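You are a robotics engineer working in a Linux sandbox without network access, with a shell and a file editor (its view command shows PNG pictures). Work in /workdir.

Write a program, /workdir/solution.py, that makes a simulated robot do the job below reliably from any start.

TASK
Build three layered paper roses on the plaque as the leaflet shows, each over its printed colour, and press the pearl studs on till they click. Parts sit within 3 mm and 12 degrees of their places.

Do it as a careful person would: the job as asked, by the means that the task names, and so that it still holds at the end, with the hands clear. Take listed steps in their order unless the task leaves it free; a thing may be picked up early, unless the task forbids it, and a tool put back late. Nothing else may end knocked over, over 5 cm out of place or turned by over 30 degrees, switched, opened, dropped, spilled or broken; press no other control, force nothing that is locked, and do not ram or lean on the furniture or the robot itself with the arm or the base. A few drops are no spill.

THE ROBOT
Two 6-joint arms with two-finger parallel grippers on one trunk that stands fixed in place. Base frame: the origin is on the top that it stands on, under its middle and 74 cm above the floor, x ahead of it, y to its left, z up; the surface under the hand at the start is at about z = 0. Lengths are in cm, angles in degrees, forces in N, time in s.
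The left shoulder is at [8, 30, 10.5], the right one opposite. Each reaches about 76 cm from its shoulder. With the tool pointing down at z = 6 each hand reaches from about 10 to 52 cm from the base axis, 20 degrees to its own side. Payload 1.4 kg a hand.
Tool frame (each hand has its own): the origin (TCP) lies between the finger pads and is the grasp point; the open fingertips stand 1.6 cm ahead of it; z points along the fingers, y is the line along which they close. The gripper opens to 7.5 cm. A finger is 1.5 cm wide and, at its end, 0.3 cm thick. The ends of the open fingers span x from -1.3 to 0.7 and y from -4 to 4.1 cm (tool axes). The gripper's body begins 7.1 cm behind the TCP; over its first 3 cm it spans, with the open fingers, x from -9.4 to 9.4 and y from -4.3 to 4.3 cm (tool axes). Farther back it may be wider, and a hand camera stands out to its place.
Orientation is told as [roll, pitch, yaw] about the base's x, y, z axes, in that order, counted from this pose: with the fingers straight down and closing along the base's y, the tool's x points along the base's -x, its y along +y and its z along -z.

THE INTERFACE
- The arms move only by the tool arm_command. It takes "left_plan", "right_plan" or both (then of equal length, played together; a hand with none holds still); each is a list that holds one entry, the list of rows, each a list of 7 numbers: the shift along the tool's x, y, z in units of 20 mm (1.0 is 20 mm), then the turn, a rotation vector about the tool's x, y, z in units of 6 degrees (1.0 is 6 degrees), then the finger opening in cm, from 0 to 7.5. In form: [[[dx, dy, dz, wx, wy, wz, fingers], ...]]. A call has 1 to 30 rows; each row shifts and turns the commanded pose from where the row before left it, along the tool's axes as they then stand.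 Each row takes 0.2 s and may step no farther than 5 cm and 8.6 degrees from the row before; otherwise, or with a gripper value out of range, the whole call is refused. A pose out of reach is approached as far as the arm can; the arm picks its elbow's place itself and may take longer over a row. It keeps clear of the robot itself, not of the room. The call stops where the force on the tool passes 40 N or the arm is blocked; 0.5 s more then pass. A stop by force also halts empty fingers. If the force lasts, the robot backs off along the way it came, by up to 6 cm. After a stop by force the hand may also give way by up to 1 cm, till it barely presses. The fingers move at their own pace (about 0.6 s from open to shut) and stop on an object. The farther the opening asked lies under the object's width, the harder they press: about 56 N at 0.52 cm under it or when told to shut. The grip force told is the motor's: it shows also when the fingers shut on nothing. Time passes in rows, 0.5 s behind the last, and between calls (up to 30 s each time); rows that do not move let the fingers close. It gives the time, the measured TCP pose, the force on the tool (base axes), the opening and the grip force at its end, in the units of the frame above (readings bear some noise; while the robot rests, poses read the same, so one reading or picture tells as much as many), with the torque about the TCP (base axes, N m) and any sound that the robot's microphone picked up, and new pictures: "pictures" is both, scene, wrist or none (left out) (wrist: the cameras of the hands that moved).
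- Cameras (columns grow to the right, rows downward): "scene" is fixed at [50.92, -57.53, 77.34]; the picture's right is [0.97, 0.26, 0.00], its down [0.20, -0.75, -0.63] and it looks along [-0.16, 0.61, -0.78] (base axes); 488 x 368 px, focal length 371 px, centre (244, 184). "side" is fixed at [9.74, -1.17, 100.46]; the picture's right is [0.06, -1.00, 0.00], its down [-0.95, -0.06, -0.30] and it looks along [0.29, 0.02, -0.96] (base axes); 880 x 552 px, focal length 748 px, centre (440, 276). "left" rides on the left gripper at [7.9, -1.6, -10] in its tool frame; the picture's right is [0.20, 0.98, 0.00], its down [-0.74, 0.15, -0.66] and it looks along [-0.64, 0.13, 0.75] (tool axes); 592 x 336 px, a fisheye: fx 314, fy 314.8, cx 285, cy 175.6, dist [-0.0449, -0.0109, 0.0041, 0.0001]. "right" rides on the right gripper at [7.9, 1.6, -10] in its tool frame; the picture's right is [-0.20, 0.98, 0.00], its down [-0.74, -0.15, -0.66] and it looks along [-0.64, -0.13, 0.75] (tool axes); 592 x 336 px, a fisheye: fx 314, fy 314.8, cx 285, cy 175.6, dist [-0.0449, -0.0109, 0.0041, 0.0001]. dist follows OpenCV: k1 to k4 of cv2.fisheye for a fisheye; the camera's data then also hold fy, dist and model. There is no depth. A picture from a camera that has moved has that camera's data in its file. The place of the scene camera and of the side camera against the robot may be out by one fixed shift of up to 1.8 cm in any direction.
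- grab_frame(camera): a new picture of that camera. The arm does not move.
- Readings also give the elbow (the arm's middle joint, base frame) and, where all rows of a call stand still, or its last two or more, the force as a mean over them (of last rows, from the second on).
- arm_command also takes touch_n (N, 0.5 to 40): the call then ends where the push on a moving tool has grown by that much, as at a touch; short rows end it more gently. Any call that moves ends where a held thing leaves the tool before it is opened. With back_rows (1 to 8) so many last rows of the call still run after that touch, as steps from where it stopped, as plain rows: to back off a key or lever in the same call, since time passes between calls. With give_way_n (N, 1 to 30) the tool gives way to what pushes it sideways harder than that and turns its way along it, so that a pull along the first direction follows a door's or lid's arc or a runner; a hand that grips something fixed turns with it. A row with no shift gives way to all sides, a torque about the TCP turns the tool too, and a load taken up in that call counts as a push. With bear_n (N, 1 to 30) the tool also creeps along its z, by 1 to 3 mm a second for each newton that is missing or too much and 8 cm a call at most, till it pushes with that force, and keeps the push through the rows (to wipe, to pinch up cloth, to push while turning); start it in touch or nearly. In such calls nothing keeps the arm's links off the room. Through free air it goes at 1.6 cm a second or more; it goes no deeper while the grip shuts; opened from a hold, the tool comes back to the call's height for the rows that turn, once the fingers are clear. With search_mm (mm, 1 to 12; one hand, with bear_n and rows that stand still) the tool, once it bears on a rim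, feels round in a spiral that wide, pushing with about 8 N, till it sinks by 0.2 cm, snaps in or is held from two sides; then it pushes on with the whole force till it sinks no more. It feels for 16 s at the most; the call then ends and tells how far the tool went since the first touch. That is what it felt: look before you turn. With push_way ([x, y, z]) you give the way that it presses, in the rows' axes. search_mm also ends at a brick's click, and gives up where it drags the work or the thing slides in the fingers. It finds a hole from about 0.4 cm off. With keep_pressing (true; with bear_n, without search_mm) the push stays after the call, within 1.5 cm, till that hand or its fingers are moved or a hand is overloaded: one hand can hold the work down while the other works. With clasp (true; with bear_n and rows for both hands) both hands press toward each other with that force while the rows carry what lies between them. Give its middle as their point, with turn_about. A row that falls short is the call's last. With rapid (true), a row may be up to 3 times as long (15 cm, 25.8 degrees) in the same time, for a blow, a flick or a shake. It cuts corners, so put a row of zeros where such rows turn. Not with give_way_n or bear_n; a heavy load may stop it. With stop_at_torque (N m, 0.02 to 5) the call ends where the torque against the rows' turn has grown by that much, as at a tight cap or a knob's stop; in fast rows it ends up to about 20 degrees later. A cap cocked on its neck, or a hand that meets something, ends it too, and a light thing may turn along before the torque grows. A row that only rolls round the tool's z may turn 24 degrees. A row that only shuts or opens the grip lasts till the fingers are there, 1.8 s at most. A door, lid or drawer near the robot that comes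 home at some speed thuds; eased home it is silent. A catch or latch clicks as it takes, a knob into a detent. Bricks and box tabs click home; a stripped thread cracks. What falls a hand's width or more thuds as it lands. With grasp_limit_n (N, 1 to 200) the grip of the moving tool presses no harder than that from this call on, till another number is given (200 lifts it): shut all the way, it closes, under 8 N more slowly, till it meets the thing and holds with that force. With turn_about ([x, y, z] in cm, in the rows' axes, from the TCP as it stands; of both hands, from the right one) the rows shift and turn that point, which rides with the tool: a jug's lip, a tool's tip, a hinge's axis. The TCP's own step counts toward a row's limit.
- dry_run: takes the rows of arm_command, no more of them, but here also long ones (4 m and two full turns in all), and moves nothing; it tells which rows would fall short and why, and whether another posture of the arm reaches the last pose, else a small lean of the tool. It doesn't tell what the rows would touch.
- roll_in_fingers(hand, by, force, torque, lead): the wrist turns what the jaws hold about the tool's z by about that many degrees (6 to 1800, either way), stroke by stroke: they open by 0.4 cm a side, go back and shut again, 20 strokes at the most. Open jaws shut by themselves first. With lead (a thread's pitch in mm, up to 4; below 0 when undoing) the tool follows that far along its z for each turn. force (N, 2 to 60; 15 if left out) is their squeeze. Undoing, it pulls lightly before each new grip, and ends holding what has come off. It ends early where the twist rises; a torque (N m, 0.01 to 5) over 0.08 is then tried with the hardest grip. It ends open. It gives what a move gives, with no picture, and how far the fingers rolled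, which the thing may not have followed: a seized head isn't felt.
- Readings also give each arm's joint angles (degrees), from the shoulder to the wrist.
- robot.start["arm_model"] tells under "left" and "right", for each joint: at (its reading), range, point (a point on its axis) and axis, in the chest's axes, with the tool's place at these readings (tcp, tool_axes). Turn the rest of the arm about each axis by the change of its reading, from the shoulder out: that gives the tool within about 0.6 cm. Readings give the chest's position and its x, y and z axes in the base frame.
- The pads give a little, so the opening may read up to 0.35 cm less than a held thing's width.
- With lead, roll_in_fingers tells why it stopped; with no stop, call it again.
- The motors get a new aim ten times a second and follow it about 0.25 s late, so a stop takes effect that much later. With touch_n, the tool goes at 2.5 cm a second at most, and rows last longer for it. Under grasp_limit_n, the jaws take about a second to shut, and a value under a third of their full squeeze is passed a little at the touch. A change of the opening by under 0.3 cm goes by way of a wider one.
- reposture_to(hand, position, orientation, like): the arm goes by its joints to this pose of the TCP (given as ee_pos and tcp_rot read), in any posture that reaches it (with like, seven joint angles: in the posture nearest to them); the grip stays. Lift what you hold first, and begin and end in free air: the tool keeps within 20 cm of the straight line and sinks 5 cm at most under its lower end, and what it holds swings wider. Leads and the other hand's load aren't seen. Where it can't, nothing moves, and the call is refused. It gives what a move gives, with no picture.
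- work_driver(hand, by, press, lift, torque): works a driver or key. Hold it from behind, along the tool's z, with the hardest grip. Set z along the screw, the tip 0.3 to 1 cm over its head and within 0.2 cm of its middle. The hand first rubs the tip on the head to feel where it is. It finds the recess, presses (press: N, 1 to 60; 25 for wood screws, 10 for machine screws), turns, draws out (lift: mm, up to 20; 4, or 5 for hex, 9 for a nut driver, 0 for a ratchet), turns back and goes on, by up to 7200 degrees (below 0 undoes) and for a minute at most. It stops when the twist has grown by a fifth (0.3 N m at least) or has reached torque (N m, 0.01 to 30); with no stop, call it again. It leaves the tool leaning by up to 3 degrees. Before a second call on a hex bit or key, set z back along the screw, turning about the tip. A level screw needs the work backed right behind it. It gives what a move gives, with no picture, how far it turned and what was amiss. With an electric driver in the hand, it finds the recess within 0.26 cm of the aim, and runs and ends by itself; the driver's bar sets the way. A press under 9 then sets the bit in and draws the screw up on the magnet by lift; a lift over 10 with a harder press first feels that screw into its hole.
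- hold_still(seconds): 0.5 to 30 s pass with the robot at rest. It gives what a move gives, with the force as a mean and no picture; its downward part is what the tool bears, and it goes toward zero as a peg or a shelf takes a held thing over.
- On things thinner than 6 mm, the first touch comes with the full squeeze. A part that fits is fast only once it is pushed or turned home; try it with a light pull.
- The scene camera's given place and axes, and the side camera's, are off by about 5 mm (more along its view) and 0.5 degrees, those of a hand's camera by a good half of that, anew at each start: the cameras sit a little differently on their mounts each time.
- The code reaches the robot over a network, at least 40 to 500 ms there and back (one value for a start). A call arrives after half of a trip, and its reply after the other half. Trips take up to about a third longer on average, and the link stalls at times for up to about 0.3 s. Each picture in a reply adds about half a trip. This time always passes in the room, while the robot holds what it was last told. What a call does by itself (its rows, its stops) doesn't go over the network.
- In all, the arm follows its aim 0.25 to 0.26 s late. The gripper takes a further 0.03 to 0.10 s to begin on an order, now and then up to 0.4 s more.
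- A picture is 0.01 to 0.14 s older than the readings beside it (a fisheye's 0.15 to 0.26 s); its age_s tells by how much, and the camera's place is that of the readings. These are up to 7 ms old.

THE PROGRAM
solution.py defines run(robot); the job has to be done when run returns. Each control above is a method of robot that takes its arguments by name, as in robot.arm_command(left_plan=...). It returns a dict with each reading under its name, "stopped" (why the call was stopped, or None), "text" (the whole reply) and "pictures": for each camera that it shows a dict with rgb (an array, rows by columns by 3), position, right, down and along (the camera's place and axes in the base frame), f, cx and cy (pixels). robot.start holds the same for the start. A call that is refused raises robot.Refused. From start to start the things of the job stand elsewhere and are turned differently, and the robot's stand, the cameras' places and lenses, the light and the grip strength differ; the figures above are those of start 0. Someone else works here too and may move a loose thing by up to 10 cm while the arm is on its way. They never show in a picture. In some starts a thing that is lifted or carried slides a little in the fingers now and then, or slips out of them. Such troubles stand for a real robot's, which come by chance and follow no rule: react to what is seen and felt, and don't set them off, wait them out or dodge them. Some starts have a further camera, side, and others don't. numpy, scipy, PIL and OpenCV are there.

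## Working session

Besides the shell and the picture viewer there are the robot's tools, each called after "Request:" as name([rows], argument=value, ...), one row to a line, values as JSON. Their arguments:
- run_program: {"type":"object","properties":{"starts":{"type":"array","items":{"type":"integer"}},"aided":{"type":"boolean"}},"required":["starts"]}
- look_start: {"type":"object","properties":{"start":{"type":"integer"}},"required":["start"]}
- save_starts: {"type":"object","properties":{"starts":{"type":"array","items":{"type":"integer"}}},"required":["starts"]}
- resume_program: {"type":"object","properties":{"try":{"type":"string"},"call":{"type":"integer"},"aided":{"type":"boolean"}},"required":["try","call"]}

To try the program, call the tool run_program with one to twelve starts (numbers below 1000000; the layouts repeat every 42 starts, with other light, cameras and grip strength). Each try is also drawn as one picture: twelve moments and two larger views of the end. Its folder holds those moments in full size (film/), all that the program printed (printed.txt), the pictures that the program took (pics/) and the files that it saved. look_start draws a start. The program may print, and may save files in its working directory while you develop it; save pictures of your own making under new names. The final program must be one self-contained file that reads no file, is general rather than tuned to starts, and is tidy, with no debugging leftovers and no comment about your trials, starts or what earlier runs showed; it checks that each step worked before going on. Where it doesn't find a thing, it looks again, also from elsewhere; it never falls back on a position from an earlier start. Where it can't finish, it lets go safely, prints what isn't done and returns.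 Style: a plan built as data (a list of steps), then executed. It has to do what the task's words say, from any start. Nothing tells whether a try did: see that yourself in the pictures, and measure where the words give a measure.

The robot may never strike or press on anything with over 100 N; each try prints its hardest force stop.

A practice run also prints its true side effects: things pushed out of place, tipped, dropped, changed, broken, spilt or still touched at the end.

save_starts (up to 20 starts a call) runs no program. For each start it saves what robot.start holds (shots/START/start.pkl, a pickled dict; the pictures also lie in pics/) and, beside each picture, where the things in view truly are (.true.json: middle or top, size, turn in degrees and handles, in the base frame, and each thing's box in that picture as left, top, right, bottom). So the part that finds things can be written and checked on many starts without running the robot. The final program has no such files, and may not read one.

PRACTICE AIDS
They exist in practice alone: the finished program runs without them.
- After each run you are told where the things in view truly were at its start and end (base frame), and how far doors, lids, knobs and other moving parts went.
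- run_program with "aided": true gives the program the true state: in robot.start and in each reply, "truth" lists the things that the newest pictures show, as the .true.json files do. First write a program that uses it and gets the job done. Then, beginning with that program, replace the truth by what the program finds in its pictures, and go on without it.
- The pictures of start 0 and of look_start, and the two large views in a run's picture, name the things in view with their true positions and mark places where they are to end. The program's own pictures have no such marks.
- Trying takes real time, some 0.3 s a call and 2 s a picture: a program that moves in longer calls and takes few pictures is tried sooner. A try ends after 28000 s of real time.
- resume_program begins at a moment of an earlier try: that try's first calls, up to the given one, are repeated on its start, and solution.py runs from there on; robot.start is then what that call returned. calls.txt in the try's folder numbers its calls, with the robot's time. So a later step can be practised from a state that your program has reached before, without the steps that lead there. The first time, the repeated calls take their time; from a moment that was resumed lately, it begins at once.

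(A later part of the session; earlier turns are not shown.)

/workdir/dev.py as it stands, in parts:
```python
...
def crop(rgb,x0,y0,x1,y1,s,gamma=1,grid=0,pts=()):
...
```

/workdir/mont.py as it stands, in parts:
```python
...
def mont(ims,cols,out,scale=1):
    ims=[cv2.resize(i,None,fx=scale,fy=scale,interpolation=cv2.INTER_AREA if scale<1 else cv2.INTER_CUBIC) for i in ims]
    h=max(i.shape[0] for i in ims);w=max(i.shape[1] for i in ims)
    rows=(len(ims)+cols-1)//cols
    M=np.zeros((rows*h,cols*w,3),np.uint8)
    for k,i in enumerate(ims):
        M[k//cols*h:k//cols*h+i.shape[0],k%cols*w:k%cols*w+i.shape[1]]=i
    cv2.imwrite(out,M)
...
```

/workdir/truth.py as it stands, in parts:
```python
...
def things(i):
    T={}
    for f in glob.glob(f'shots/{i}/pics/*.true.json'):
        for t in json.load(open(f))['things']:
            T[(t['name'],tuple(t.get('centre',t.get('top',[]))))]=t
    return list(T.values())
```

View /workdir/tmp/a.png

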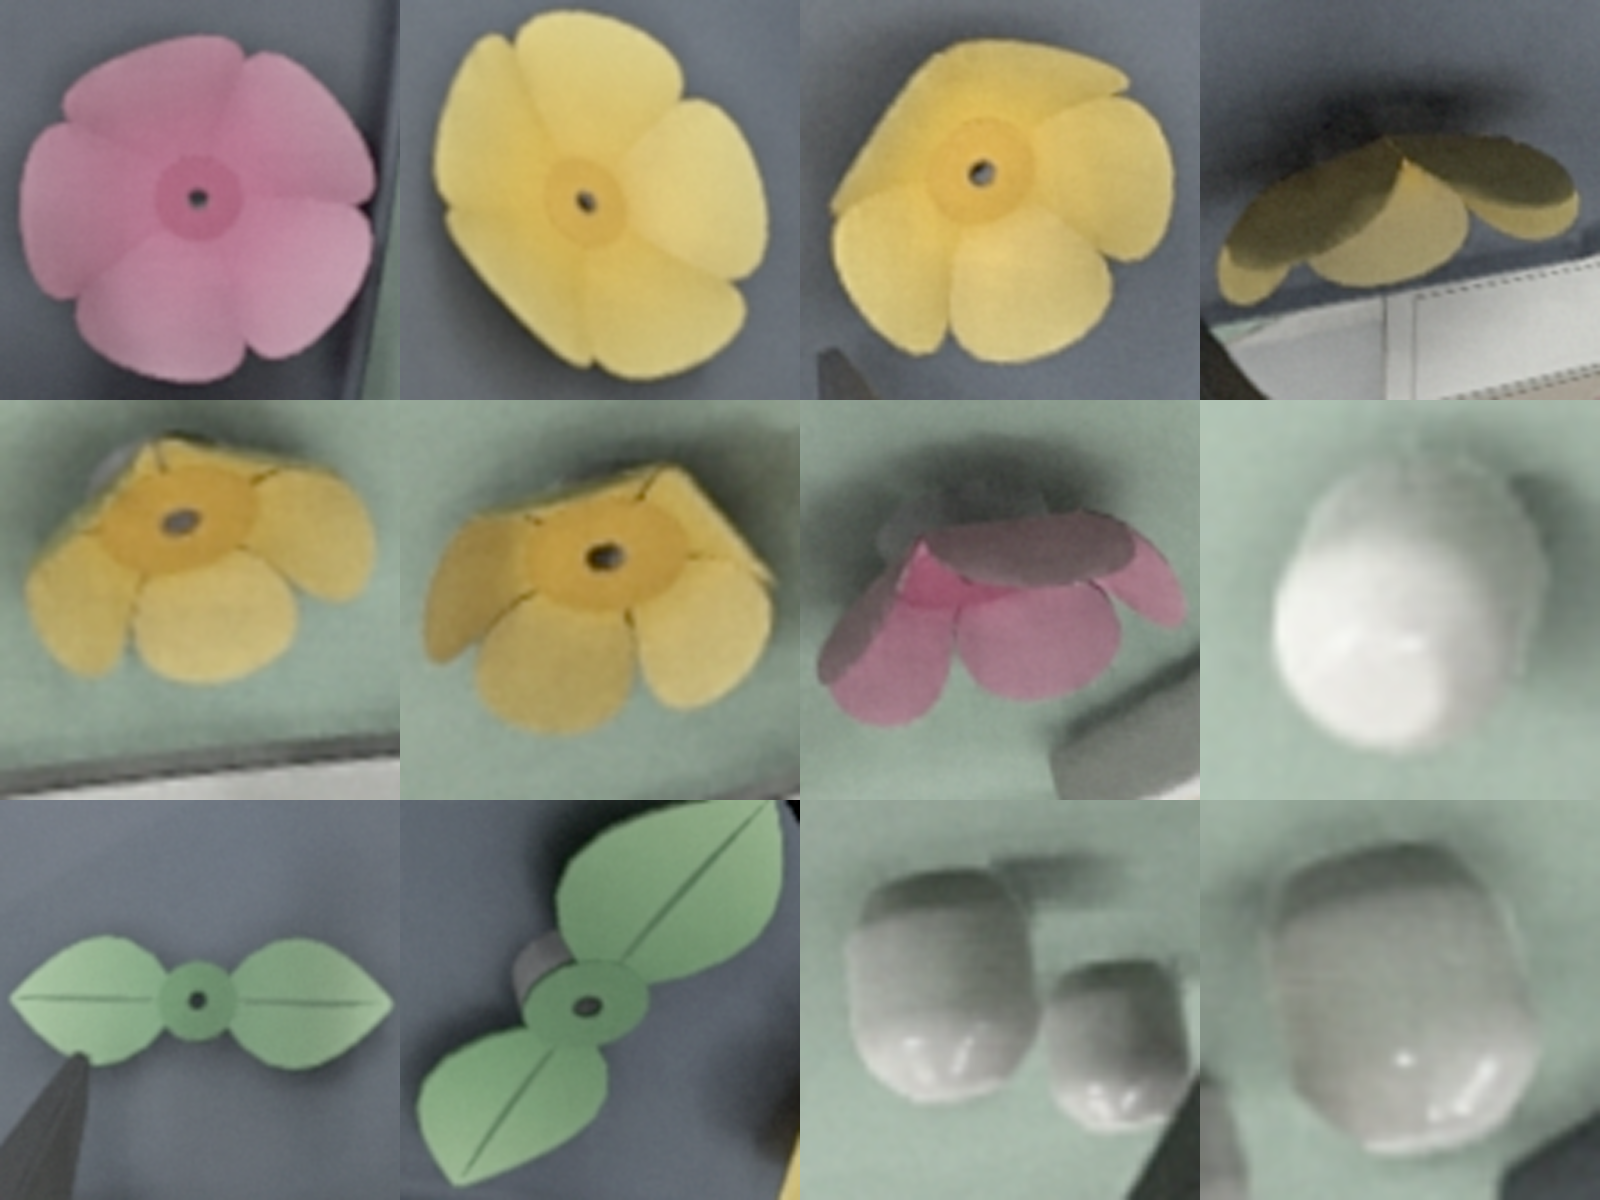

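```bash
cd /workdir && ls && cat src/a_geom.py && cat src/b_view.py
```

```text
a1.py
arm2.py
base.py
dev.py
e1.py
e2.py
e3.py
e4.py
e5.py
e6.py
mont.py
off.py
pics
runs
shots
solution.py
src
start0
t1.py
t2.py
t3.py
t4.py
t5.py
t6.py
t7.py
tmp
truth.py
xarm.py
"""Builds three layered paper roses on the pins of a plaque and presses the pearl studs on.

Lengths are in cm and angles in radians. A pose is a 4 x 4 matrix.
"""
import cv2
import numpy as np
from scipy import ndimage
from scipy.optimize import least_squares
from scipy.spatial.transform import Rotation

DEG = np.pi / 180
X, Y, Z = np.eye(3)
TOOL_DOWN = np.diag([-1.0, 1.0, -1.0])
norm = np.linalg.norm


# ---------------------------------------------------------------- poses and cameras

def turn(vector):
    return cv2.Rodrigues(np.asarray(vector, float))[0]


def turn_vector(rotation):
    return Rotation.from_matrix(rotation[:3, :3]).as_rotvec()


def pose(rotation=None, at=(0, 0, 0)):
    result = np.eye(4)
    if rotation is not None:
        result[:3, :3] = rotation[:3, :3]
    result[:3, 3] = at
    return result


def inverse(frame):
    return pose(frame.T, -frame[:3, :3].T @ frame[:3, 3])


def carry(frame, points):
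    return np.asarray(points, float) @ frame[:3, :3].T + frame[:3, 3]


def nudged(frame, step):
    """The frame shifted and turned along its own axes."""
    return frame @ pose(turn(step[3:6]), step[:3])


def offset(frame, other):
    """The step that nudges frame onto other."""
    between = inverse(frame) @ other
    return np.r_[between[:3, 3], turn_vector(between)]


def raised(frame, height):
    return pose(at=Z * height) @ frame


def heading(frame):
    return np.arctan2(frame[1, 0] - frame[0, 1], frame[0, 0] + frame[1, 1])


def lean(frame):
    return np.arccos(np.clip(frame[2, 2], -1, 1))


def wrap(angle, period=2 * np.pi):
    return (angle + period / 2) % period - period / 2


def unit(vectors):
    return vectors / np.maximum(norm(vectors, axis=-1, keepdims=True), 1e-9)


class Lens:
    """Maps between pixels and directions in a camera's own frame."""

    def __init__(self, data):
        self.focal = np.array([data["f"], data.get("fy", data["f"])])
        self.centre = np.array([data["cx"], data["cy"]])
        self.bend = np.r_[np.asarray(data["dist"])[::-1], 1] if data.get("model") == "fisheye" else None
        self.size = np.array(data["rgb"].shape[1::-1])

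    def pixels(self, points):
        points = np.asarray(points, float)
        if self.bend is None:
            scale = 1 / np.maximum(points[..., 2], 1e-6)
        else:
            radius = np.maximum(norm(points[..., :2], axis=-1), 1e-9)
            angle = np.arctan2(radius, points[..., 2])
            scale = angle * np.polyval(self.bend, angle ** 2) / radius
        return self.centre + self.focal * points[..., :2] * scale[..., None]

    def rays(self, pixels):
        flat = (np.asarray(pixels, float) - self.centre) / self.focal
        radius = norm(flat, axis=-1, keepdims=True)
        angle = np.arctan(radius)
        if self.bend is not None:
            for _ in range(8):
                angle = radius / np.polyval(self.bend, angle ** 2)
        return np.concatenate([unit(flat) * np.sin(angle), np.cos(angle)], axis=-1)


def camera_pose(data):
    axes = Rotation.from_matrix(np.array([data["right"], data["down"], data["along"]]).T)
    return pose(axes.as_matrix(), data["position"])


# ---------------------------------------------------------------- arm geometry

class Linkage:
    """One arm's geometry. Its joints are: swing, shoulder, elbow, wrist pitch, wrist roll, spin."""

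    def __init__(self, model, chest):
        used = [0, 1, 3, 4, 5, 6]
        points, axes = np.array(model["point"])[used] + chest, unit(np.array(model["axis"])[used])
        self.base = points[0, :2]
        self.side = np.sign(self.base[1])
        self.signs = np.array([-self.side, 1, 1, 1, self.side, self.side])
        self.limits = np.sort(self.from_reading(np.array(model["range"]).T), axis=0)
        joints = self.from_reading(model["at"])
        self.shoulder = np.array([norm(points[1, :2] - self.base), 0, points[1, 2]])
        self.upper, self.fore = norm(points[2] - points[1]), norm(points[3] - points[2])
        self.crook = np.arccos((points[3, 2] - points[2, 2]) / self.fore) - joints[1] - joints[2]
        wrist = points[4] + axes[4] * ((points[5] - points[4]) @ axes[4])
        self.neck = norm(wrist - points[3])
        self.wrist = np.array(model["tool_axes"]) @ (wrist - model["tcp"] - chest)

    def from_reading(self, degrees):
        return (np.asarray(degrees)[..., [0, 1, 3, 4, 5, 6]] - [0, 0, 0, 0, 90, 0]) * self.signs * DEG

    def chain(self, joints):
        """The places of shoulder, elbow and wrist pitch joint, the wrist's frame and the tool's."""
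        swing, shoulder, elbow, pitch, roll, spin = joints
        plane = pose(turn(Z * swing), [*self.base, 0])
        middle = self.shoulder + turn(Y * shoulder) @ Z * self.upper
        end = middle + turn(Y * (shoulder + elbow + self.crook)) @ Z * self.fore
        pitched = turn(Y * (shoulder + elbow + pitch - np.pi))
        wrist = plane @ pose(pitched, end - pitched @ Z * self.neck)
        tool = wrist @ pose(turn(X * roll) @ turn(Z * spin) @ TOOL_DOWN) @ pose(at=-self.wrist)
        return carry(plane, [self.shoulder, middle, end]), wrist, tool

    def tool(self, joints):
        return self.chain(joints)[2]

    def jacobian(self, joints):
        """The tool's shift and turn, in base axes, for each joint's turn."""
        places, wrist, tool = self.chain(joints)
        axes = np.array([Z, *[wrist[:3, 1]] * 3, wrist[:3, 0], -tool[:3, 2]])
        points = np.array([[*self.base, 0], *places, wrist[:3, 3], wrist[:3, 3]])
        return np.r_[np.cross(axes, tool[:3, 3] - points).T, axes.T]

    def solve(self, tool):
        """The joints for a tool pose, limits aside, or None where the arm is too short."""
        wrist = carry(tool, self.wrist) - [*self.base, 0]
        swing = np.arctan2(wrist[1], wrist[0])
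        rest = turn(-Z * swing) @ tool[:3, :3] @ TOOL_DOWN
        pitched = np.arctan2(rest[0, 2], rest[2, 2])
        roll, spin = -np.arcsin(np.clip(rest[1, 2], -1, 1)), np.arctan2(rest[1, 0], rest[1, 1])
        out = norm(wrist[:2]) + self.neck * np.sin(pitched) - self.shoulder[0]
        up = wrist[2] + self.neck * np.cos(pitched) - self.shoulder[2]
        cosine = (out ** 2 + up ** 2 - self.upper ** 2 - self.fore ** 2) / (2 * self.upper * self.fore)
        if abs(cosine) > 1:
            return None
        bent = np.arccos(cosine)
        shoulder = np.arctan2(out, up) - np.arctan2(self.fore * np.sin(bent), self.upper + self.fore * cosine)
        elbow = bent - self.crook
        return np.array([swing, shoulder, elbow, pitched + np.pi - shoulder - elbow, roll, spin])

    def room(self, joints):
        """How far the joints are from their nearest limit."""
        return min((joints - self.limits[0]).min(), (self.limits[1] - joints).min())


# ---------------------------------------------------------------- pictures and edges

# One finger's outline in the tool frame, with y counted from its pad.
FINGER_EDGES = [((0.637, 2.375, -5.11), (0.627, 0.754, -1.2), 12),
                ((0.627, 0.754, -1.2), (0.614, 0.245, 1.69), 8),
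                ((0.54, 0.14, 1.59), (0.54, 0.04, 1.59), 2),
                ((-0.636, -0.055, 1.351), (-5.474, 0.261, -3.943), 12)]
FINGER_SOLIDS = [[(0.6, 0, 1.62), (0.6, 0.27, 1.62), (-0.5, 0, 1.6), (-0.5, 0.27, 1.6),
                  (0.63, 0, -1.2), (0.63, 0.76, -1.2), (-3, 0.05, -1.2), (-3, 0.76, -1.2)],
                 [(0.63, 0, -1.2), (0.63, 0.76, -1.2), (-3, 0.05, -1.2), (0.64, 2.45, -5.1),
                  (0.7, 2.7, -6.5), (0.7, 0.2, -7.5), (0.7, 2.7, -8.5), (-8.4, 0.35, -7.2)]]
FINGERTIP = 1.6
STEP = 0.25


class View:
    """A picture with its lens, its place (frame) and the pixels that the hand leaves free."""

    def __init__(self, data):
        self.rgb = np.asarray(data["rgb"], np.float32)
        self.lens = Lens(data)
        self.frame = camera_pose(data)
        self.free = cv2.erode((self.rgb.max(2) > 4).astype(np.uint8), np.ones((7, 7)),
                              borderType=cv2.BORDER_CONSTANT, borderValue=0)

    def hide(self, points, margin=2):
        """Takes the outline of these points (camera frame) out of the free pixels."""
        hull = cv2.convexHull(np.round(self.lens.pixels(points)).astype(np.int32))
        cv2.fillConvexPoly(self.free, hull, 0)
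        cv2.polylines(self.free, [hull], True, 0, 2 * margin + 1)

    def hide_fingers(self, mount, opening):
        for side in (-1, 1):
            for solid in FINGER_SOLIDS:
                self.hide(carry(inverse(mount), (solid + Y * opening / 2) * [1, side, 1]))
        rail = [(x, y, z) for x, z in ((0.7, -6.3), (0.7, -9), (-6, -9)) for y in np.linspace(-6.5, 6.5, 9)]
        self.hide(carry(inverse(mount), rail))

    def sample(self, pixels, image=None):
        image = self.rgb if image is None else image
        grid = np.asarray(pixels, np.float32)
        if not grid.size:
            return np.zeros(grid.shape[:-1] + image.shape[2:], image.dtype)
        found = cv2.remap(image, grid.reshape(len(grid), -1, 2), None, cv2.INTER_LINEAR)
        return found.reshape(grid.shape[:-1] + image.shape[2:])

    def shows(self, pixels):
        return self.sample(np.round(pixels), self.free) > 0

    def pixels(self, points):
        return self.lens.pixels(carry(inverse(self.frame), points))

    def on_level(self, pixels, height):
        rays = self.lens.rays(pixels) @ self.frame[:3, :3].T
        return self.frame[:3, 3] + rays * (height - self.frame[2, 3]) / np.minimum(rays[..., 2:], -1e-3)

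    def search(self, pixels, normals, reach, strength):
        """Looks along each normal for the peak of strength(colours); gives its offset and if it is one."""
        steps = np.arange(-reach - 4, reach + 4 + STEP / 2, STEP)
        grid = pixels[:, None] + normals[:, None] * steps[:, None]
        score = strength(self.sample(grid))
        peak = (score >= np.roll(score, 1, 1)) & (score >= np.roll(score, -1, 1)) & (score > 1)
        peak &= (np.roll(score, 1, 1) > 0) & (np.roll(score, -1, 1) > 0) & (abs(steps) <= reach) & self.shows(grid)
        best = np.clip((peak * score / (1 + (steps / reach) ** 2)).argmax(1), 1, len(steps) - 2)
        rows = np.arange(len(pixels))
        before, at, after = (score[rows, best + k] for k in (-1, 0, 1))
        fine = 0.5 * (before - after) / np.minimum(before - 2 * at + after, -1e-9)
        return steps[best] + STEP * np.clip(fine, -1, 1), peak[rows, best]


def slope(colours, blur=0.75):
    return ndimage.gaussian_filter1d(colours, blur / STEP, axis=1, order=1) / STEP


def beside(colours, pixels):
    """The colours so many pixels farther along the normal."""
    return np.roll(colours, -round(pixels / STEP), axis=1)


def robust_fit(misfit, start, scale, prior, rounds=4):
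    """Gauss-Newton with outlier weights on misfit(x), none on prior(x); gives x and its information."""
    x = np.array(start, float)
    for _ in range(rounds):
        soft, firm = misfit(x), prior(x)
        both = np.r_[soft, firm]
        jacobian = np.array([(np.r_[misfit(x + d), prior(x + d)] - both) / 1e-5 for d in np.eye(len(x)) * 1e-5]).T
        weight = np.r_[1 / (scale ** 2 + soft ** 2), np.ones(len(firm))]
        information = jacobian.T @ (jacobian * weight[:, None])
        x -= np.linalg.solve(information, jacobian.T @ (weight * both))
    return x, information


def edge_normals(lens, points, tangents):
    pixels = lens.pixels(points)
    along = unit(lens.pixels(points + 0.01 * tangents) - pixels)
    return pixels, np.c_[along[:, 1], -along[:, 0]]


def find_mount(given, shots):
    """The hand camera's true pose in the tool frame, from the fingers' outline in (view, opening) pairs."""
    def dark_to_light(colours):
        grey = colours.mean(2)
        return slope(grey) / 6 * (beside(grey, -2) < 95)

    def outline(opening):
        points, tangents = [], []
        for side in (-1, 1):
            for start, end, count in FINGER_EDGES[:4 if opening > 3.5 else 3]:
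                start, end = (np.array([start, end]) + Y * opening / 2) * [1, side, 1]
                points += list(start + np.linspace(0.12, 0.88, count)[:, None] * (end - start))
                tangents += [side * (start - end)] * count
        return np.array(points), np.array(tangents)

    def refine(step, reaches):
        for reach in reaches:
            back, matches = inverse(nudged(given, step)), []
            for view, opening in shots:
                points, tangents = outline(opening)
                pixels, normals = edge_normals(lens, carry(back, points), tangents @ back[:3, :3].T)
                shift, found = view.search(pixels, normals, reach, dark_to_light)
                matches.append(np.c_[points, pixels + normals * shift[:, None], normals][found])
            matches = np.concatenate(matches)

            def misfit(x):
                pixels = lens.pixels(carry(inverse(nudged(given, x)), matches[:, :3]))
                return ((pixels - matches[:, 3:5]) * matches[:, 5:]).sum(1)

            step, _ = robust_fit(misfit, step, max(0.5, reach / 5), lambda x: x / np.repeat([0.3, 0.4 * DEG], 3))
        return (abs(misfit(step)) < 0.6).sum(), step

    lens = shots[0][0].lens
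    guesses = [np.zeros(6)] + [np.r_[axis * sign * 0.6, 0, 0, 0] for axis in (X, Y, Z) for sign in (-1, 1)]
    fits = [refine(guess, (24, 12, 6, 3, 2)) for guess in guesses]
    return nudged(given, max(fits, key=lambda fit: fit[0])[1])
```

```bash
cd /workdir && cat src/d_plaque.py && cat dev.py && cat xarm.py && cat e6.py && cat mont.py && cat truth.py
```

```text
# ---------------------------------------------------------------- the plaque

# The plaque's frame lies in the middle of its top face, x along it and the writing toward -y.
PLAQUE_HALF = np.array([12.5, 6.5])
PLAQUE_TOP = 1.4
BORDER_HALF = np.array([11.37, 5.34])
PINS = {"pink": (-7.85, -0.37), "yellow": (0.0, 1.82), "purple": (7.85, -0.37)}
PIN_HEIGHT = 2.7
PRINTED_ROSE = np.array([2.10, 2.05, 1.92, 1.89, 2.06, 2.10, 2.03, 1.98, 1.93, 2.02, 2.13, 2.08,
                         2.00, 1.96, 2.05, 2.14, 2.07, 2.04, 2.01, 2.04, 2.09, 2.15, 2.05, 1.90,
                         2.06, 2.11, 2.06, 2.03, 1.99, 2.00, 2.02, 2.10, 2.08, 1.91, 1.96, 2.00])


def border_points():
    points, tangents = [], []
    for along, count in ((0, 44), (1, 20)):
        for side in (-1, 1):
            line = np.zeros((count, 3))
            line[:, along] = np.linspace(-1, 1, count) * (BORDER_HALF[along] - 0.5)
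            line[:, 1 - along] = side * BORDER_HALF[1 - along]
            points += list(line)
            tangents += [np.eye(3)[along]] * count
    return np.array(points), np.array(tangents)


def rose_points(colour):
    angles = np.linspace(0, 2 * np.pi, len(PRINTED_ROSE), endpoint=False)
    ring = np.c_[np.cos(angles), np.sin(angles), 0 * angles] * PRINTED_ROSE[:, None]
    return ring + [*PINS[colour], 0], unit(np.roll(ring, 1, 0) - np.roll(ring, -1, 0))


def saturation(colours):
    return 1 - colours.min(-1) / np.maximum(colours.max(-1), 1)


def gold_line(colours):
    smooth = ndimage.gaussian_filter1d(colours, 0.6 / STEP, axis=1)
    left, right = beside(smooth, -3.5), beside(smooth, 3.5)
    paper = (left + right) / 2 + 1
    dip = 1 - smooth / paper
    plain = (saturation(left) < 0.25) & (saturation(right) < 0.25) & (abs(left - right).sum(2) < 0.15 * paper.sum(2))
    return dip[..., 2] / 0.06 * plain * (dip[..., 2] - dip[..., 0] > 0.02)


def ink_to_paper(colours):
    inside, outside = beside(colours, -2.5), beside(colours, 3)
    fits = (saturation(inside) > 0.22) & (saturation(outside) < 0.2) & (outside.sum(2) > inside.sum(2))
    return -slope(saturation(colours)) / 0.03 * fits


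def fit_plaque(view, plaque, stiffness, bare, reaches, start=np.zeros(6)):
    """Fits the plaque's pose in the camera frame to its border line and its bare printed roses.

    stiffness weighs a step away from the expected pose. Gives the step, its information and the matches.
    """
    features = [(*border_points(), gold_line)] + [(*rose_points(colour), ink_to_paper) for colour in bare]
    step = start
    for reach in reaches:
        frame, matches = nudged(plaque, step), []
        for points, tangents, strength in features:
            pixels, normals = edge_normals(view.lens, carry(frame, points), tangents @ frame[:3, :3].T)
            shift, found = view.search(pixels, normals, reach, strength)
            matches.append(np.c_[points, pixels + normals * shift[:, None], normals][found])
        matches = np.concatenate(matches)

        def misfit(x):
            pixels = view.lens.pixels(carry(nudged(plaque, x), matches[:, :3]))
            return ((pixels - matches[:, 3:5]) * matches[:, 5:]).sum(1)

        step, information = robust_fit(misfit, step, max(0.7, reach / 5), lambda x: stiffness @ x)
    return step, information, matches[abs(misfit(step)) < 1], misfit(step)
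import glob,pickle,json,sys,os,time
for f in sorted(glob.glob('src/*.py')): exec(compile(open(f).read(),f,'exec'))
from mont import mont,scatter
np.set_printoptions(precision=3,suppress=True,linewidth=200)
def looks(d):
    LOG,s=pickle.load(open(d+'/log.pkl','rb'))
    L=[l for l in LOG if 'look' in l]
    for l in L: l['pic']=l['look']['pictures'][l['arm']]
    return L,s
def readpose(r,n): return pose(Rotation.from_euler('xyz',r[n+'_tcp_rot'],degrees=True).as_matrix()@TOOL_DOWN,r[n+'_ee_pos'])
def crop(rgb,x0,y0,x1,y1,s,gamma=1,grid=0,pts=()):
    im=(255*(rgb[y0:y1,x0:x1,::-1]/255.)**gamma).astype(np.uint8)
    im=cv2.resize(im,None,fx=s,fy=s,interpolation=cv2.INTER_CUBIC)
    if grid:
        for x in range(-(-x0//grid)*grid,x1,grid):
            for y in range(-(-y0//grid)*grid,y1,grid):
                cv2.drawMarker(im,(int((x-x0+.5)*s),int((y-y0+.5)*s)),(0,0,255),0,5)
                cv2.putText(im,str(y),(0,int((y-y0+.5)*s)),0,.35,(255,0,0))
            cv2.putText(im,str(x),(int((x-x0+.5)*s)-10,10),0,.35,(255,0,0))
    for P,col in pts:
        for p in np.reshape(P,(-1,2)):
            if np.isfinite(p).all() and abs(p).max()<3000: cv2.circle(im,(int(((p[0]-x0+.5)*s-.5)*16),int(((p[1]-y0+.5)*s-.5)*16)),16 if s>1.5 else 8,col,-1,cv2.LINE_AA,4)
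    return im
import pickle
np.set_printoptions(precision=2,suppress=True,linewidth=200,floatmode='fixed',sign=' ')
LOG=[]
class XArm:
    def __init__(s,robot,name):
        s.robot=robot;s.name=name;s.K=Linkage(robot.start['arm_model'][name],np.array([0,0,10.5]));s.take(robot.start)
        s.cmd=s.T.copy();s.qc=s.q.copy();s.grip=7.5
    def take(s,r):
        s.r=r;s.T=pose(Rotation.from_euler('xyz',r[s.name+'_tcp_rot'],degrees=True).as_matrix()@TOOL_DOWN,r[s.name+'_ee_pos'])
        s.q=s.K.solve(s.T);s.w=r[s.name+'_grip_width']
    def play(s,Q,g=None,**kw):
        s.grip=s.grip if g is None else g
        rows=[]
        for q in Q:
            q=np.clip(q,s.K.limits[0]+.01,s.K.limits[1]-.01);T=s.K.tool(q);o=offset(s.cmd,T)
            rows.append([float(v) for v in [*(o[:3]/2),*(o[3:]/DEG/6),s.grip]]);s.cmd,s.qc=T,q
        for i in range(0,len(rows),30):
            q0=s.q
            r=s.robot.arm_command(**{s.name+'_plan':[rows[i:i+30]]},**(kw if i+30>=len(rows) else {}))
            s.take(r);LOG.append(dict(arm=s.name,q0=q0,Q=np.array(Q[i:i+30]),q=s.q,r=r))
            ex=[l for l in r['text'].split('\n') if not l.startswith(('left_','right_','chest','clock','pictures')) and 'joints allow' not in l]
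            if ex: print(ex)
        return r
    def joints(s,q,g=None,**kw):
        n=1
        while True:
            Q=[s.qc+(q-s.qc)*k/n for k in range(n+1)];F=[s.K.tool(x) for x in Q]
            O=np.array([offset(a,b) for a,b in zip(F,F[1:])]);m=max(norm(O[:,:3],axis=1).max()/4,norm(O[:,3:],axis=1).max()/.14)
            if m<=1:break
            n=int(np.ceil(n*m))
        return s.play(Q[1:]+[q]*2,g,**kw)
    def look(s,tag):
        r=s.robot.grab_frame(camera=s.name);LOG.append(dict(arm=s.name,q=s.q,qc=s.qc,T=s.T,w=s.w,look=r,r=s.r,tag=tag));return r['pictures'][s.name]
def run(robot):
    A=[XArm(robot,'left'),XArm(robot,'right')]
    rng=np.random.default_rng(int(robot.start['pictures']['scene']['position'][2]*100))
    for a in A:
        s=a.K.side
        a.joints(np.array([0,5,70,85,0,0])*DEG)
    for a in A:
        s=a.K.side
        for k,sw in enumerate((-38,0,36,72,108)):
            a.joints(np.array([sw*s,5,70,85,-35*s,90*s])*DEG,[7.5,5,2.5,0,0][k]);a.look('survey')
        a.joints(np.array([20*s,0,80,85,0,0])*DEG)
    pl=[t for l in LOG if 'look' in l for t in l['look']['truth'] if 'plaque' in t['name']][0]
    P=pose(turn(Z*pl['yaw']*DEG),[*pl['centre'][:2],0])
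    for a in A:
        n=0
        for _ in range(300):
            p=carry(P,[rng.uniform(-8,8),rng.uniform(-1,2),rng.uniform(8.5,10)])
            d=p[:2]-a.K.base;sw=np.arctan2(d[1],d[0])
            T=pose(turn(Z*sw)@turn(Y*rng.uniform(-15,3)*DEG)@turn(X*rng.uniform(-8,8)*DEG)@turn(Z*rng.uniform(-95,95)*DEG)@TOOL_DOWN,p)
            q=a.K.solve(T)
            if q is None or a.K.room(q)<.05 or q[2]<.3 or norm(p[:2])<20 or p[0]>42: continue
            if n==0: a.joints(q-[0,.15,0,0,0,0])
            a.joints(q,[7.5,4,1.4][n%3]);a.look('plaque');n+=1
            if n%2==0:
                for k in range(2):
                    a.joints(a.q+rng.choice([-1,1],6)*DEG*[1,2,1.5,2,1.7,1.7]);a.play([a.q]);a.look('near')
            if n==6:break
        a.joints(a.q-[0,.15,0,0,0,0]);a.joints(np.array([20*a.K.side,0,80,85,0,0])*DEG)
    pickle.dump((LOG,robot.start),open('log.pkl','wb'))
import cv2,sys,numpy as np
def mont(ims,cols,out,scale=1):
    ims=[cv2.resize(i,None,fx=scale,fy=scale,interpolation=cv2.INTER_AREA if scale<1 else cv2.INTER_CUBIC) for i in ims]
    h=max(i.shape[0] for i in ims);w=max(i.shape[1] for i in ims)
    rows=(len(ims)+cols-1)//cols
    M=np.zeros((rows*h,cols*w,3),np.uint8)
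    for k,i in enumerate(ims):
        M[k//cols*h:k//cols*h+i.shape[0],k%cols*w:k%cols*w+i.shape[1]]=i
    cv2.imwrite(out,M)
def scatter(series,title='',w=420,h=300,xl=None,yl=None,line=False):
    im=np.full((h,w,3),255,np.uint8)
    X=np.concatenate([s[0] for s in series]);Y=np.concatenate([s[1] for s in series])
    xl=xl or (X.min(),X.max());yl=yl or (Y.min(),Y.max())
    f=lambda x,y:(int(30+(x-xl[0])/(xl[1]-xl[0])*(w-40)),int(h-20-(y-yl[0])/(yl[1]-yl[0])*(h-35)))
    for lim,ax in((xl,0),(yl,1)):
        r=lim[1]-lim[0];st=10**np.floor(np.log10(r/4));st*=1 if r/st<11 else 2 if r/st<22 else 5
        for v in np.arange(np.ceil(lim[0]/st),lim[1]/st+1e-9)*st:
            a,b=(f(v,yl[0]),f(v,yl[1])) if ax==0 else (f(xl[0],v),f(xl[1],v))
            cv2.line(im,a,b,(120,)*3 if abs(v)<1e-9 else (220,)*3)
            cv2.putText(im,'%g'%round(v,4),(a[0]-8,h-6) if ax==0 else (0,a[1]+3),0,.33,(0,0,0))
    C=[(255,0,0),(0,0,255),(0,150,0),(0,150,200),(200,0,200),(0,0,0),(200,200,0)]
    for k,s in enumerate(series):
        P=[f(x,y) for x,y in zip(*s[:2]) if np.isfinite(x+y)]
        for p in P: cv2.circle(im,p,2,C[k%7],-1)
        if line: cv2.polylines(im,[np.array(P)],False,C[k%7])
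    cv2.putText(im,title,(40,12),0,.45,(0,0,0));return im
import json,glob
def things(i):
    T={}
    for f in glob.glob(f'shots/{i}/pics/*.true.json'):
        for t in json.load(open(f))['things']:
            T[(t['name'],tuple(t.get('centre',t.get('top',[]))))]=t
    return list(T.values())
```

View /workdir/start0/pics/000_scene.png

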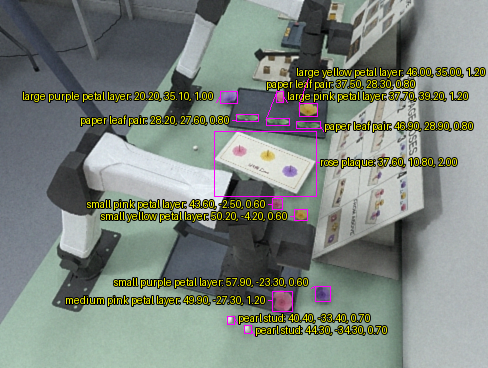

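```bash
cd /workdir && cat off.py && python3 -c "
import cv2
from mont import mont
ims=[cv2.imread('runs/004_start0/pics/'+n+'.png') for n in ['007_right','008_right','011_right','016_left']]
mont(ims,2,'tmp/m.png',1.5)
"; python3 -c "
from truth import things
for t in things(0): print(t)
"
```

```text
from base import *
from mont import *
import json,glob
from scipy.optimize import least_squares
from scipy import ndimage as ndi
np.set_printoptions(precision=3,suppress=True,linewidth=200)
def load(f):
    c=json.load(open(f[:-4]+'.json'));c={k:(np.array(v) if isinstance(v,list) else v) for k,v in c.items()}
    c['rgb']=cv2.imread(f)[...,::-1].copy();return c
def posed(c,x):
    R=Rot.from_rotvec(x[3:6]).as_matrix();d=dict(c);d.update(position=np.array(x[:3]),right=R[:,0],down=R[:,1],along=R[:,2]);return d
def rel(c,o,yaw):
    Z=Rot.from_euler('z',yaw,degrees=True).as_matrix()
    return np.r_[Z.T@(c['position']-o),Rot.from_matrix(Z.T@camR(c)).as_rotvec()]
def rect(c,x0,x1,y0,y1,z,ppc):
    X,Y=np.meshgrid(np.arange(x0,x1,1/ppc),np.arange(y1,y0,-1/ppc))
    uv=project(c,np.c_[X.ravel(),Y.ravel(),np.full(X.size,z)]).astype(np.float32).reshape(*X.shape,2)
    return cv2.remap(c['rgb'],uv,None,cv2.INTER_CUBIC)
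{'name': 'rose plaque', 'centre': [37.6, 10.8, 2.0], 'size': [25.0, 13.0, 4.1], 'yaw': -14.0, 'tilt': 0, 'foot_top_z': [0.0, 4.1], 'box': [-40, -151, 207, 170]}
{'name': 'paper leaf pair', 'centre': [28.2, 27.6, 0.8], 'size': [7.2, 2.3, 0.8], 'yaw': 4.0, 'tilt': 0, 'foot_top_z': [0.4, 1.2], 'box': [275, -139, 333, -45]}
{'name': 'large pink petal layer', 'centre': [37.7, 39.2, 1.2], 'size': [5.6, 5.6, 1.7], 'yaw': -80.0, 'tilt': 0, 'foot_top_z': [0.4, 2.1], 'box': [393, 34, 473, 116]}
{'name': 'medium pink petal layer', 'centre': [49.9, -27.3, 1.2], 'size': [4.3, 4.3, 1.6], 'yaw': -95.0, 'tilt': 0, 'foot_top_z': [0.4, 2.0]}
{'name': 'small pink petal layer', 'centre': [43.6, -2.5, 0.6], 'size': [3.1, 3.1, 1.3], 'yaw': 124.0, 'tilt': 0, 'foot_top_z': [0.0, 1.3], 'box': [-14, 70, 9, 106]}
{'name': 'paper leaf pair', 'centre': [37.5, 28.3, 0.8], 'size': [7.2, 2.3, 0.8], 'yaw': 4.0, 'tilt': 0, 'foot_top_z': [0.4, 1.2], 'box': [263, -15, 308, 85]}
{'name': 'large yellow petal layer', 'centre': [46.0, 35.0, 1.2], 'size': [5.6, 5.6, 1.7], 'yaw': 167.0, 'tilt': 0, 'foot_top_z': [0.4, 2.1], 'box': [314, 126, 384, 185]}
{'name': 'medium yellow petal layer', 'centre': [40.7, -22.7, 1.2], 'size': [4.3, 4.3, 1.6], 'yaw': -125.0, 'tilt': 0, 'foot_top_z': [0.4, 2.0]}
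{'name': 'small yellow petal layer', 'centre': [50.2, -4.2, 0.6], 'size': [3.1, 3.1, 1.3], 'yaw': 95.0, 'tilt': 0, 'foot_top_z': [0.0, 1.3], 'box': [-6, 123, 13, 149]}
{'name': 'paper leaf pair', 'centre': [46.9, 28.9, 0.8], 'size': [7.2, 2.3, 0.8], 'yaw': 4.0, 'tilt': 0, 'foot_top_z': [0.4, 1.2], 'box': [257, 111, 291, 183]}
{'name': 'large purple petal layer', 'centre': [20.2, 35.1, 1.0], 'size': [5.6, 5.6, 1.7], 'yaw': 148.0, 'tilt': 12, 'foot_top_z': [-0.7, 2.6], 'box': [406, -142, 473, -110]}
{'name': 'medium purple petal layer', 'centre': [14.8, -0.6, 0.8], 'size': [4.3, 4.3, 1.6], 'yaw': -128.0, 'tilt': 0, 'foot_top_z': [0.0, 1.6]}
{'name': 'small purple petal layer', 'centre': [57.9, -23.3, 0.6], 'size': [3.1, 3.1, 1.3], 'yaw': 126.0, 'tilt': 0, 'foot_top_z': [0.0, 1.3], 'box': [-42, 156, -31, 173]}
{'name': 'pearl stud', 'centre': [17.2, 11.0, 0.7], 'size': [1.4, 1.4, 1.4], 'yaw': 103.0, 'tilt': 0, 'foot_top_z': [0.0, 1.5]}
{'name': 'pearl stud', 'centre': [40.4, -33.4, 0.7], 'size': [1.4, 1.4, 1.4], 'yaw': 51.0, 'tilt': 0, 'foot_top_z': [0.0, 1.5]}
{'name': 'pearl stud', 'centre': [44.3, -34.3, 0.7], 'size': [1.4, 1.4, 1.4], 'yaw': 125.0, 'tilt': 0, 'foot_top_z': [0.0, 1.5]}
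```

View /workdir/tmp/m.png

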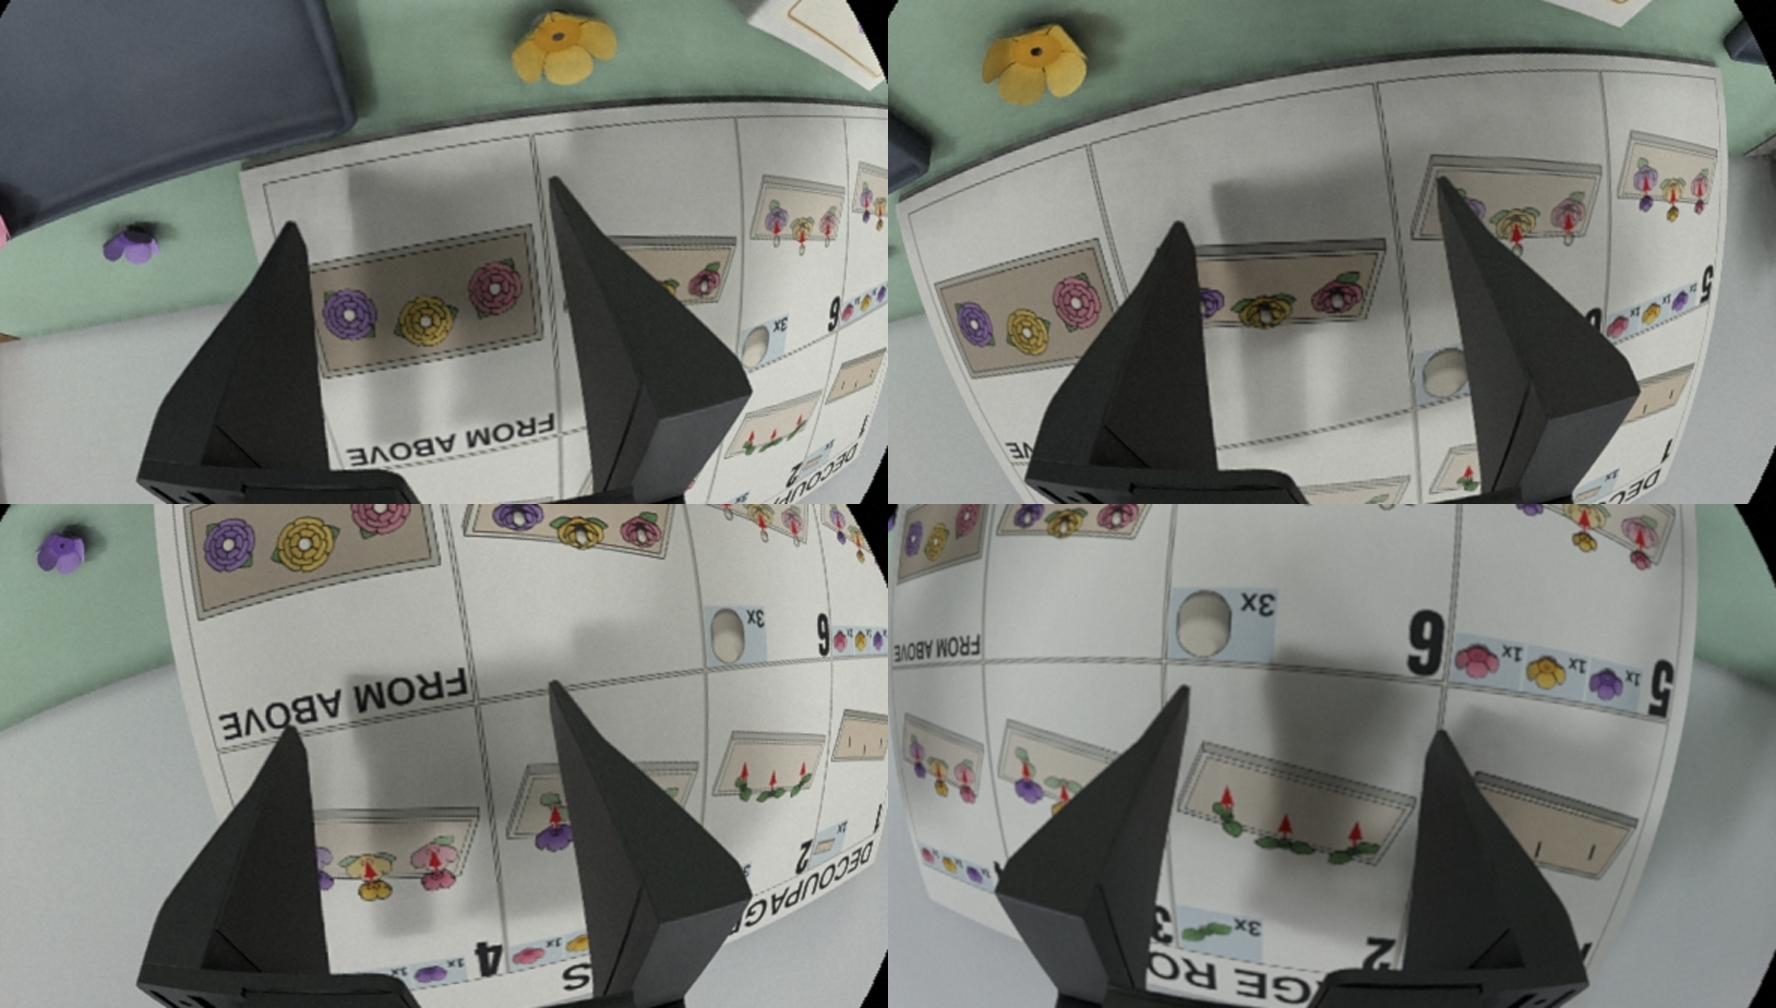

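```bash
cd /workdir && cat > t8.py <<'E'
from dev import *
def load(f):
    c=json.load(open(f[:-4]+'.json'));c['rgb']=cv2.imread(f)[...,::-1].copy();return c
c=load('runs/004_start0/pics/007_right.png')
cv2.imwrite('tmp/m.png',crop(c['rgb'],195,140,375,260,8,0.7,10))
E
python3 t8.py
```

```text
(no output)
```

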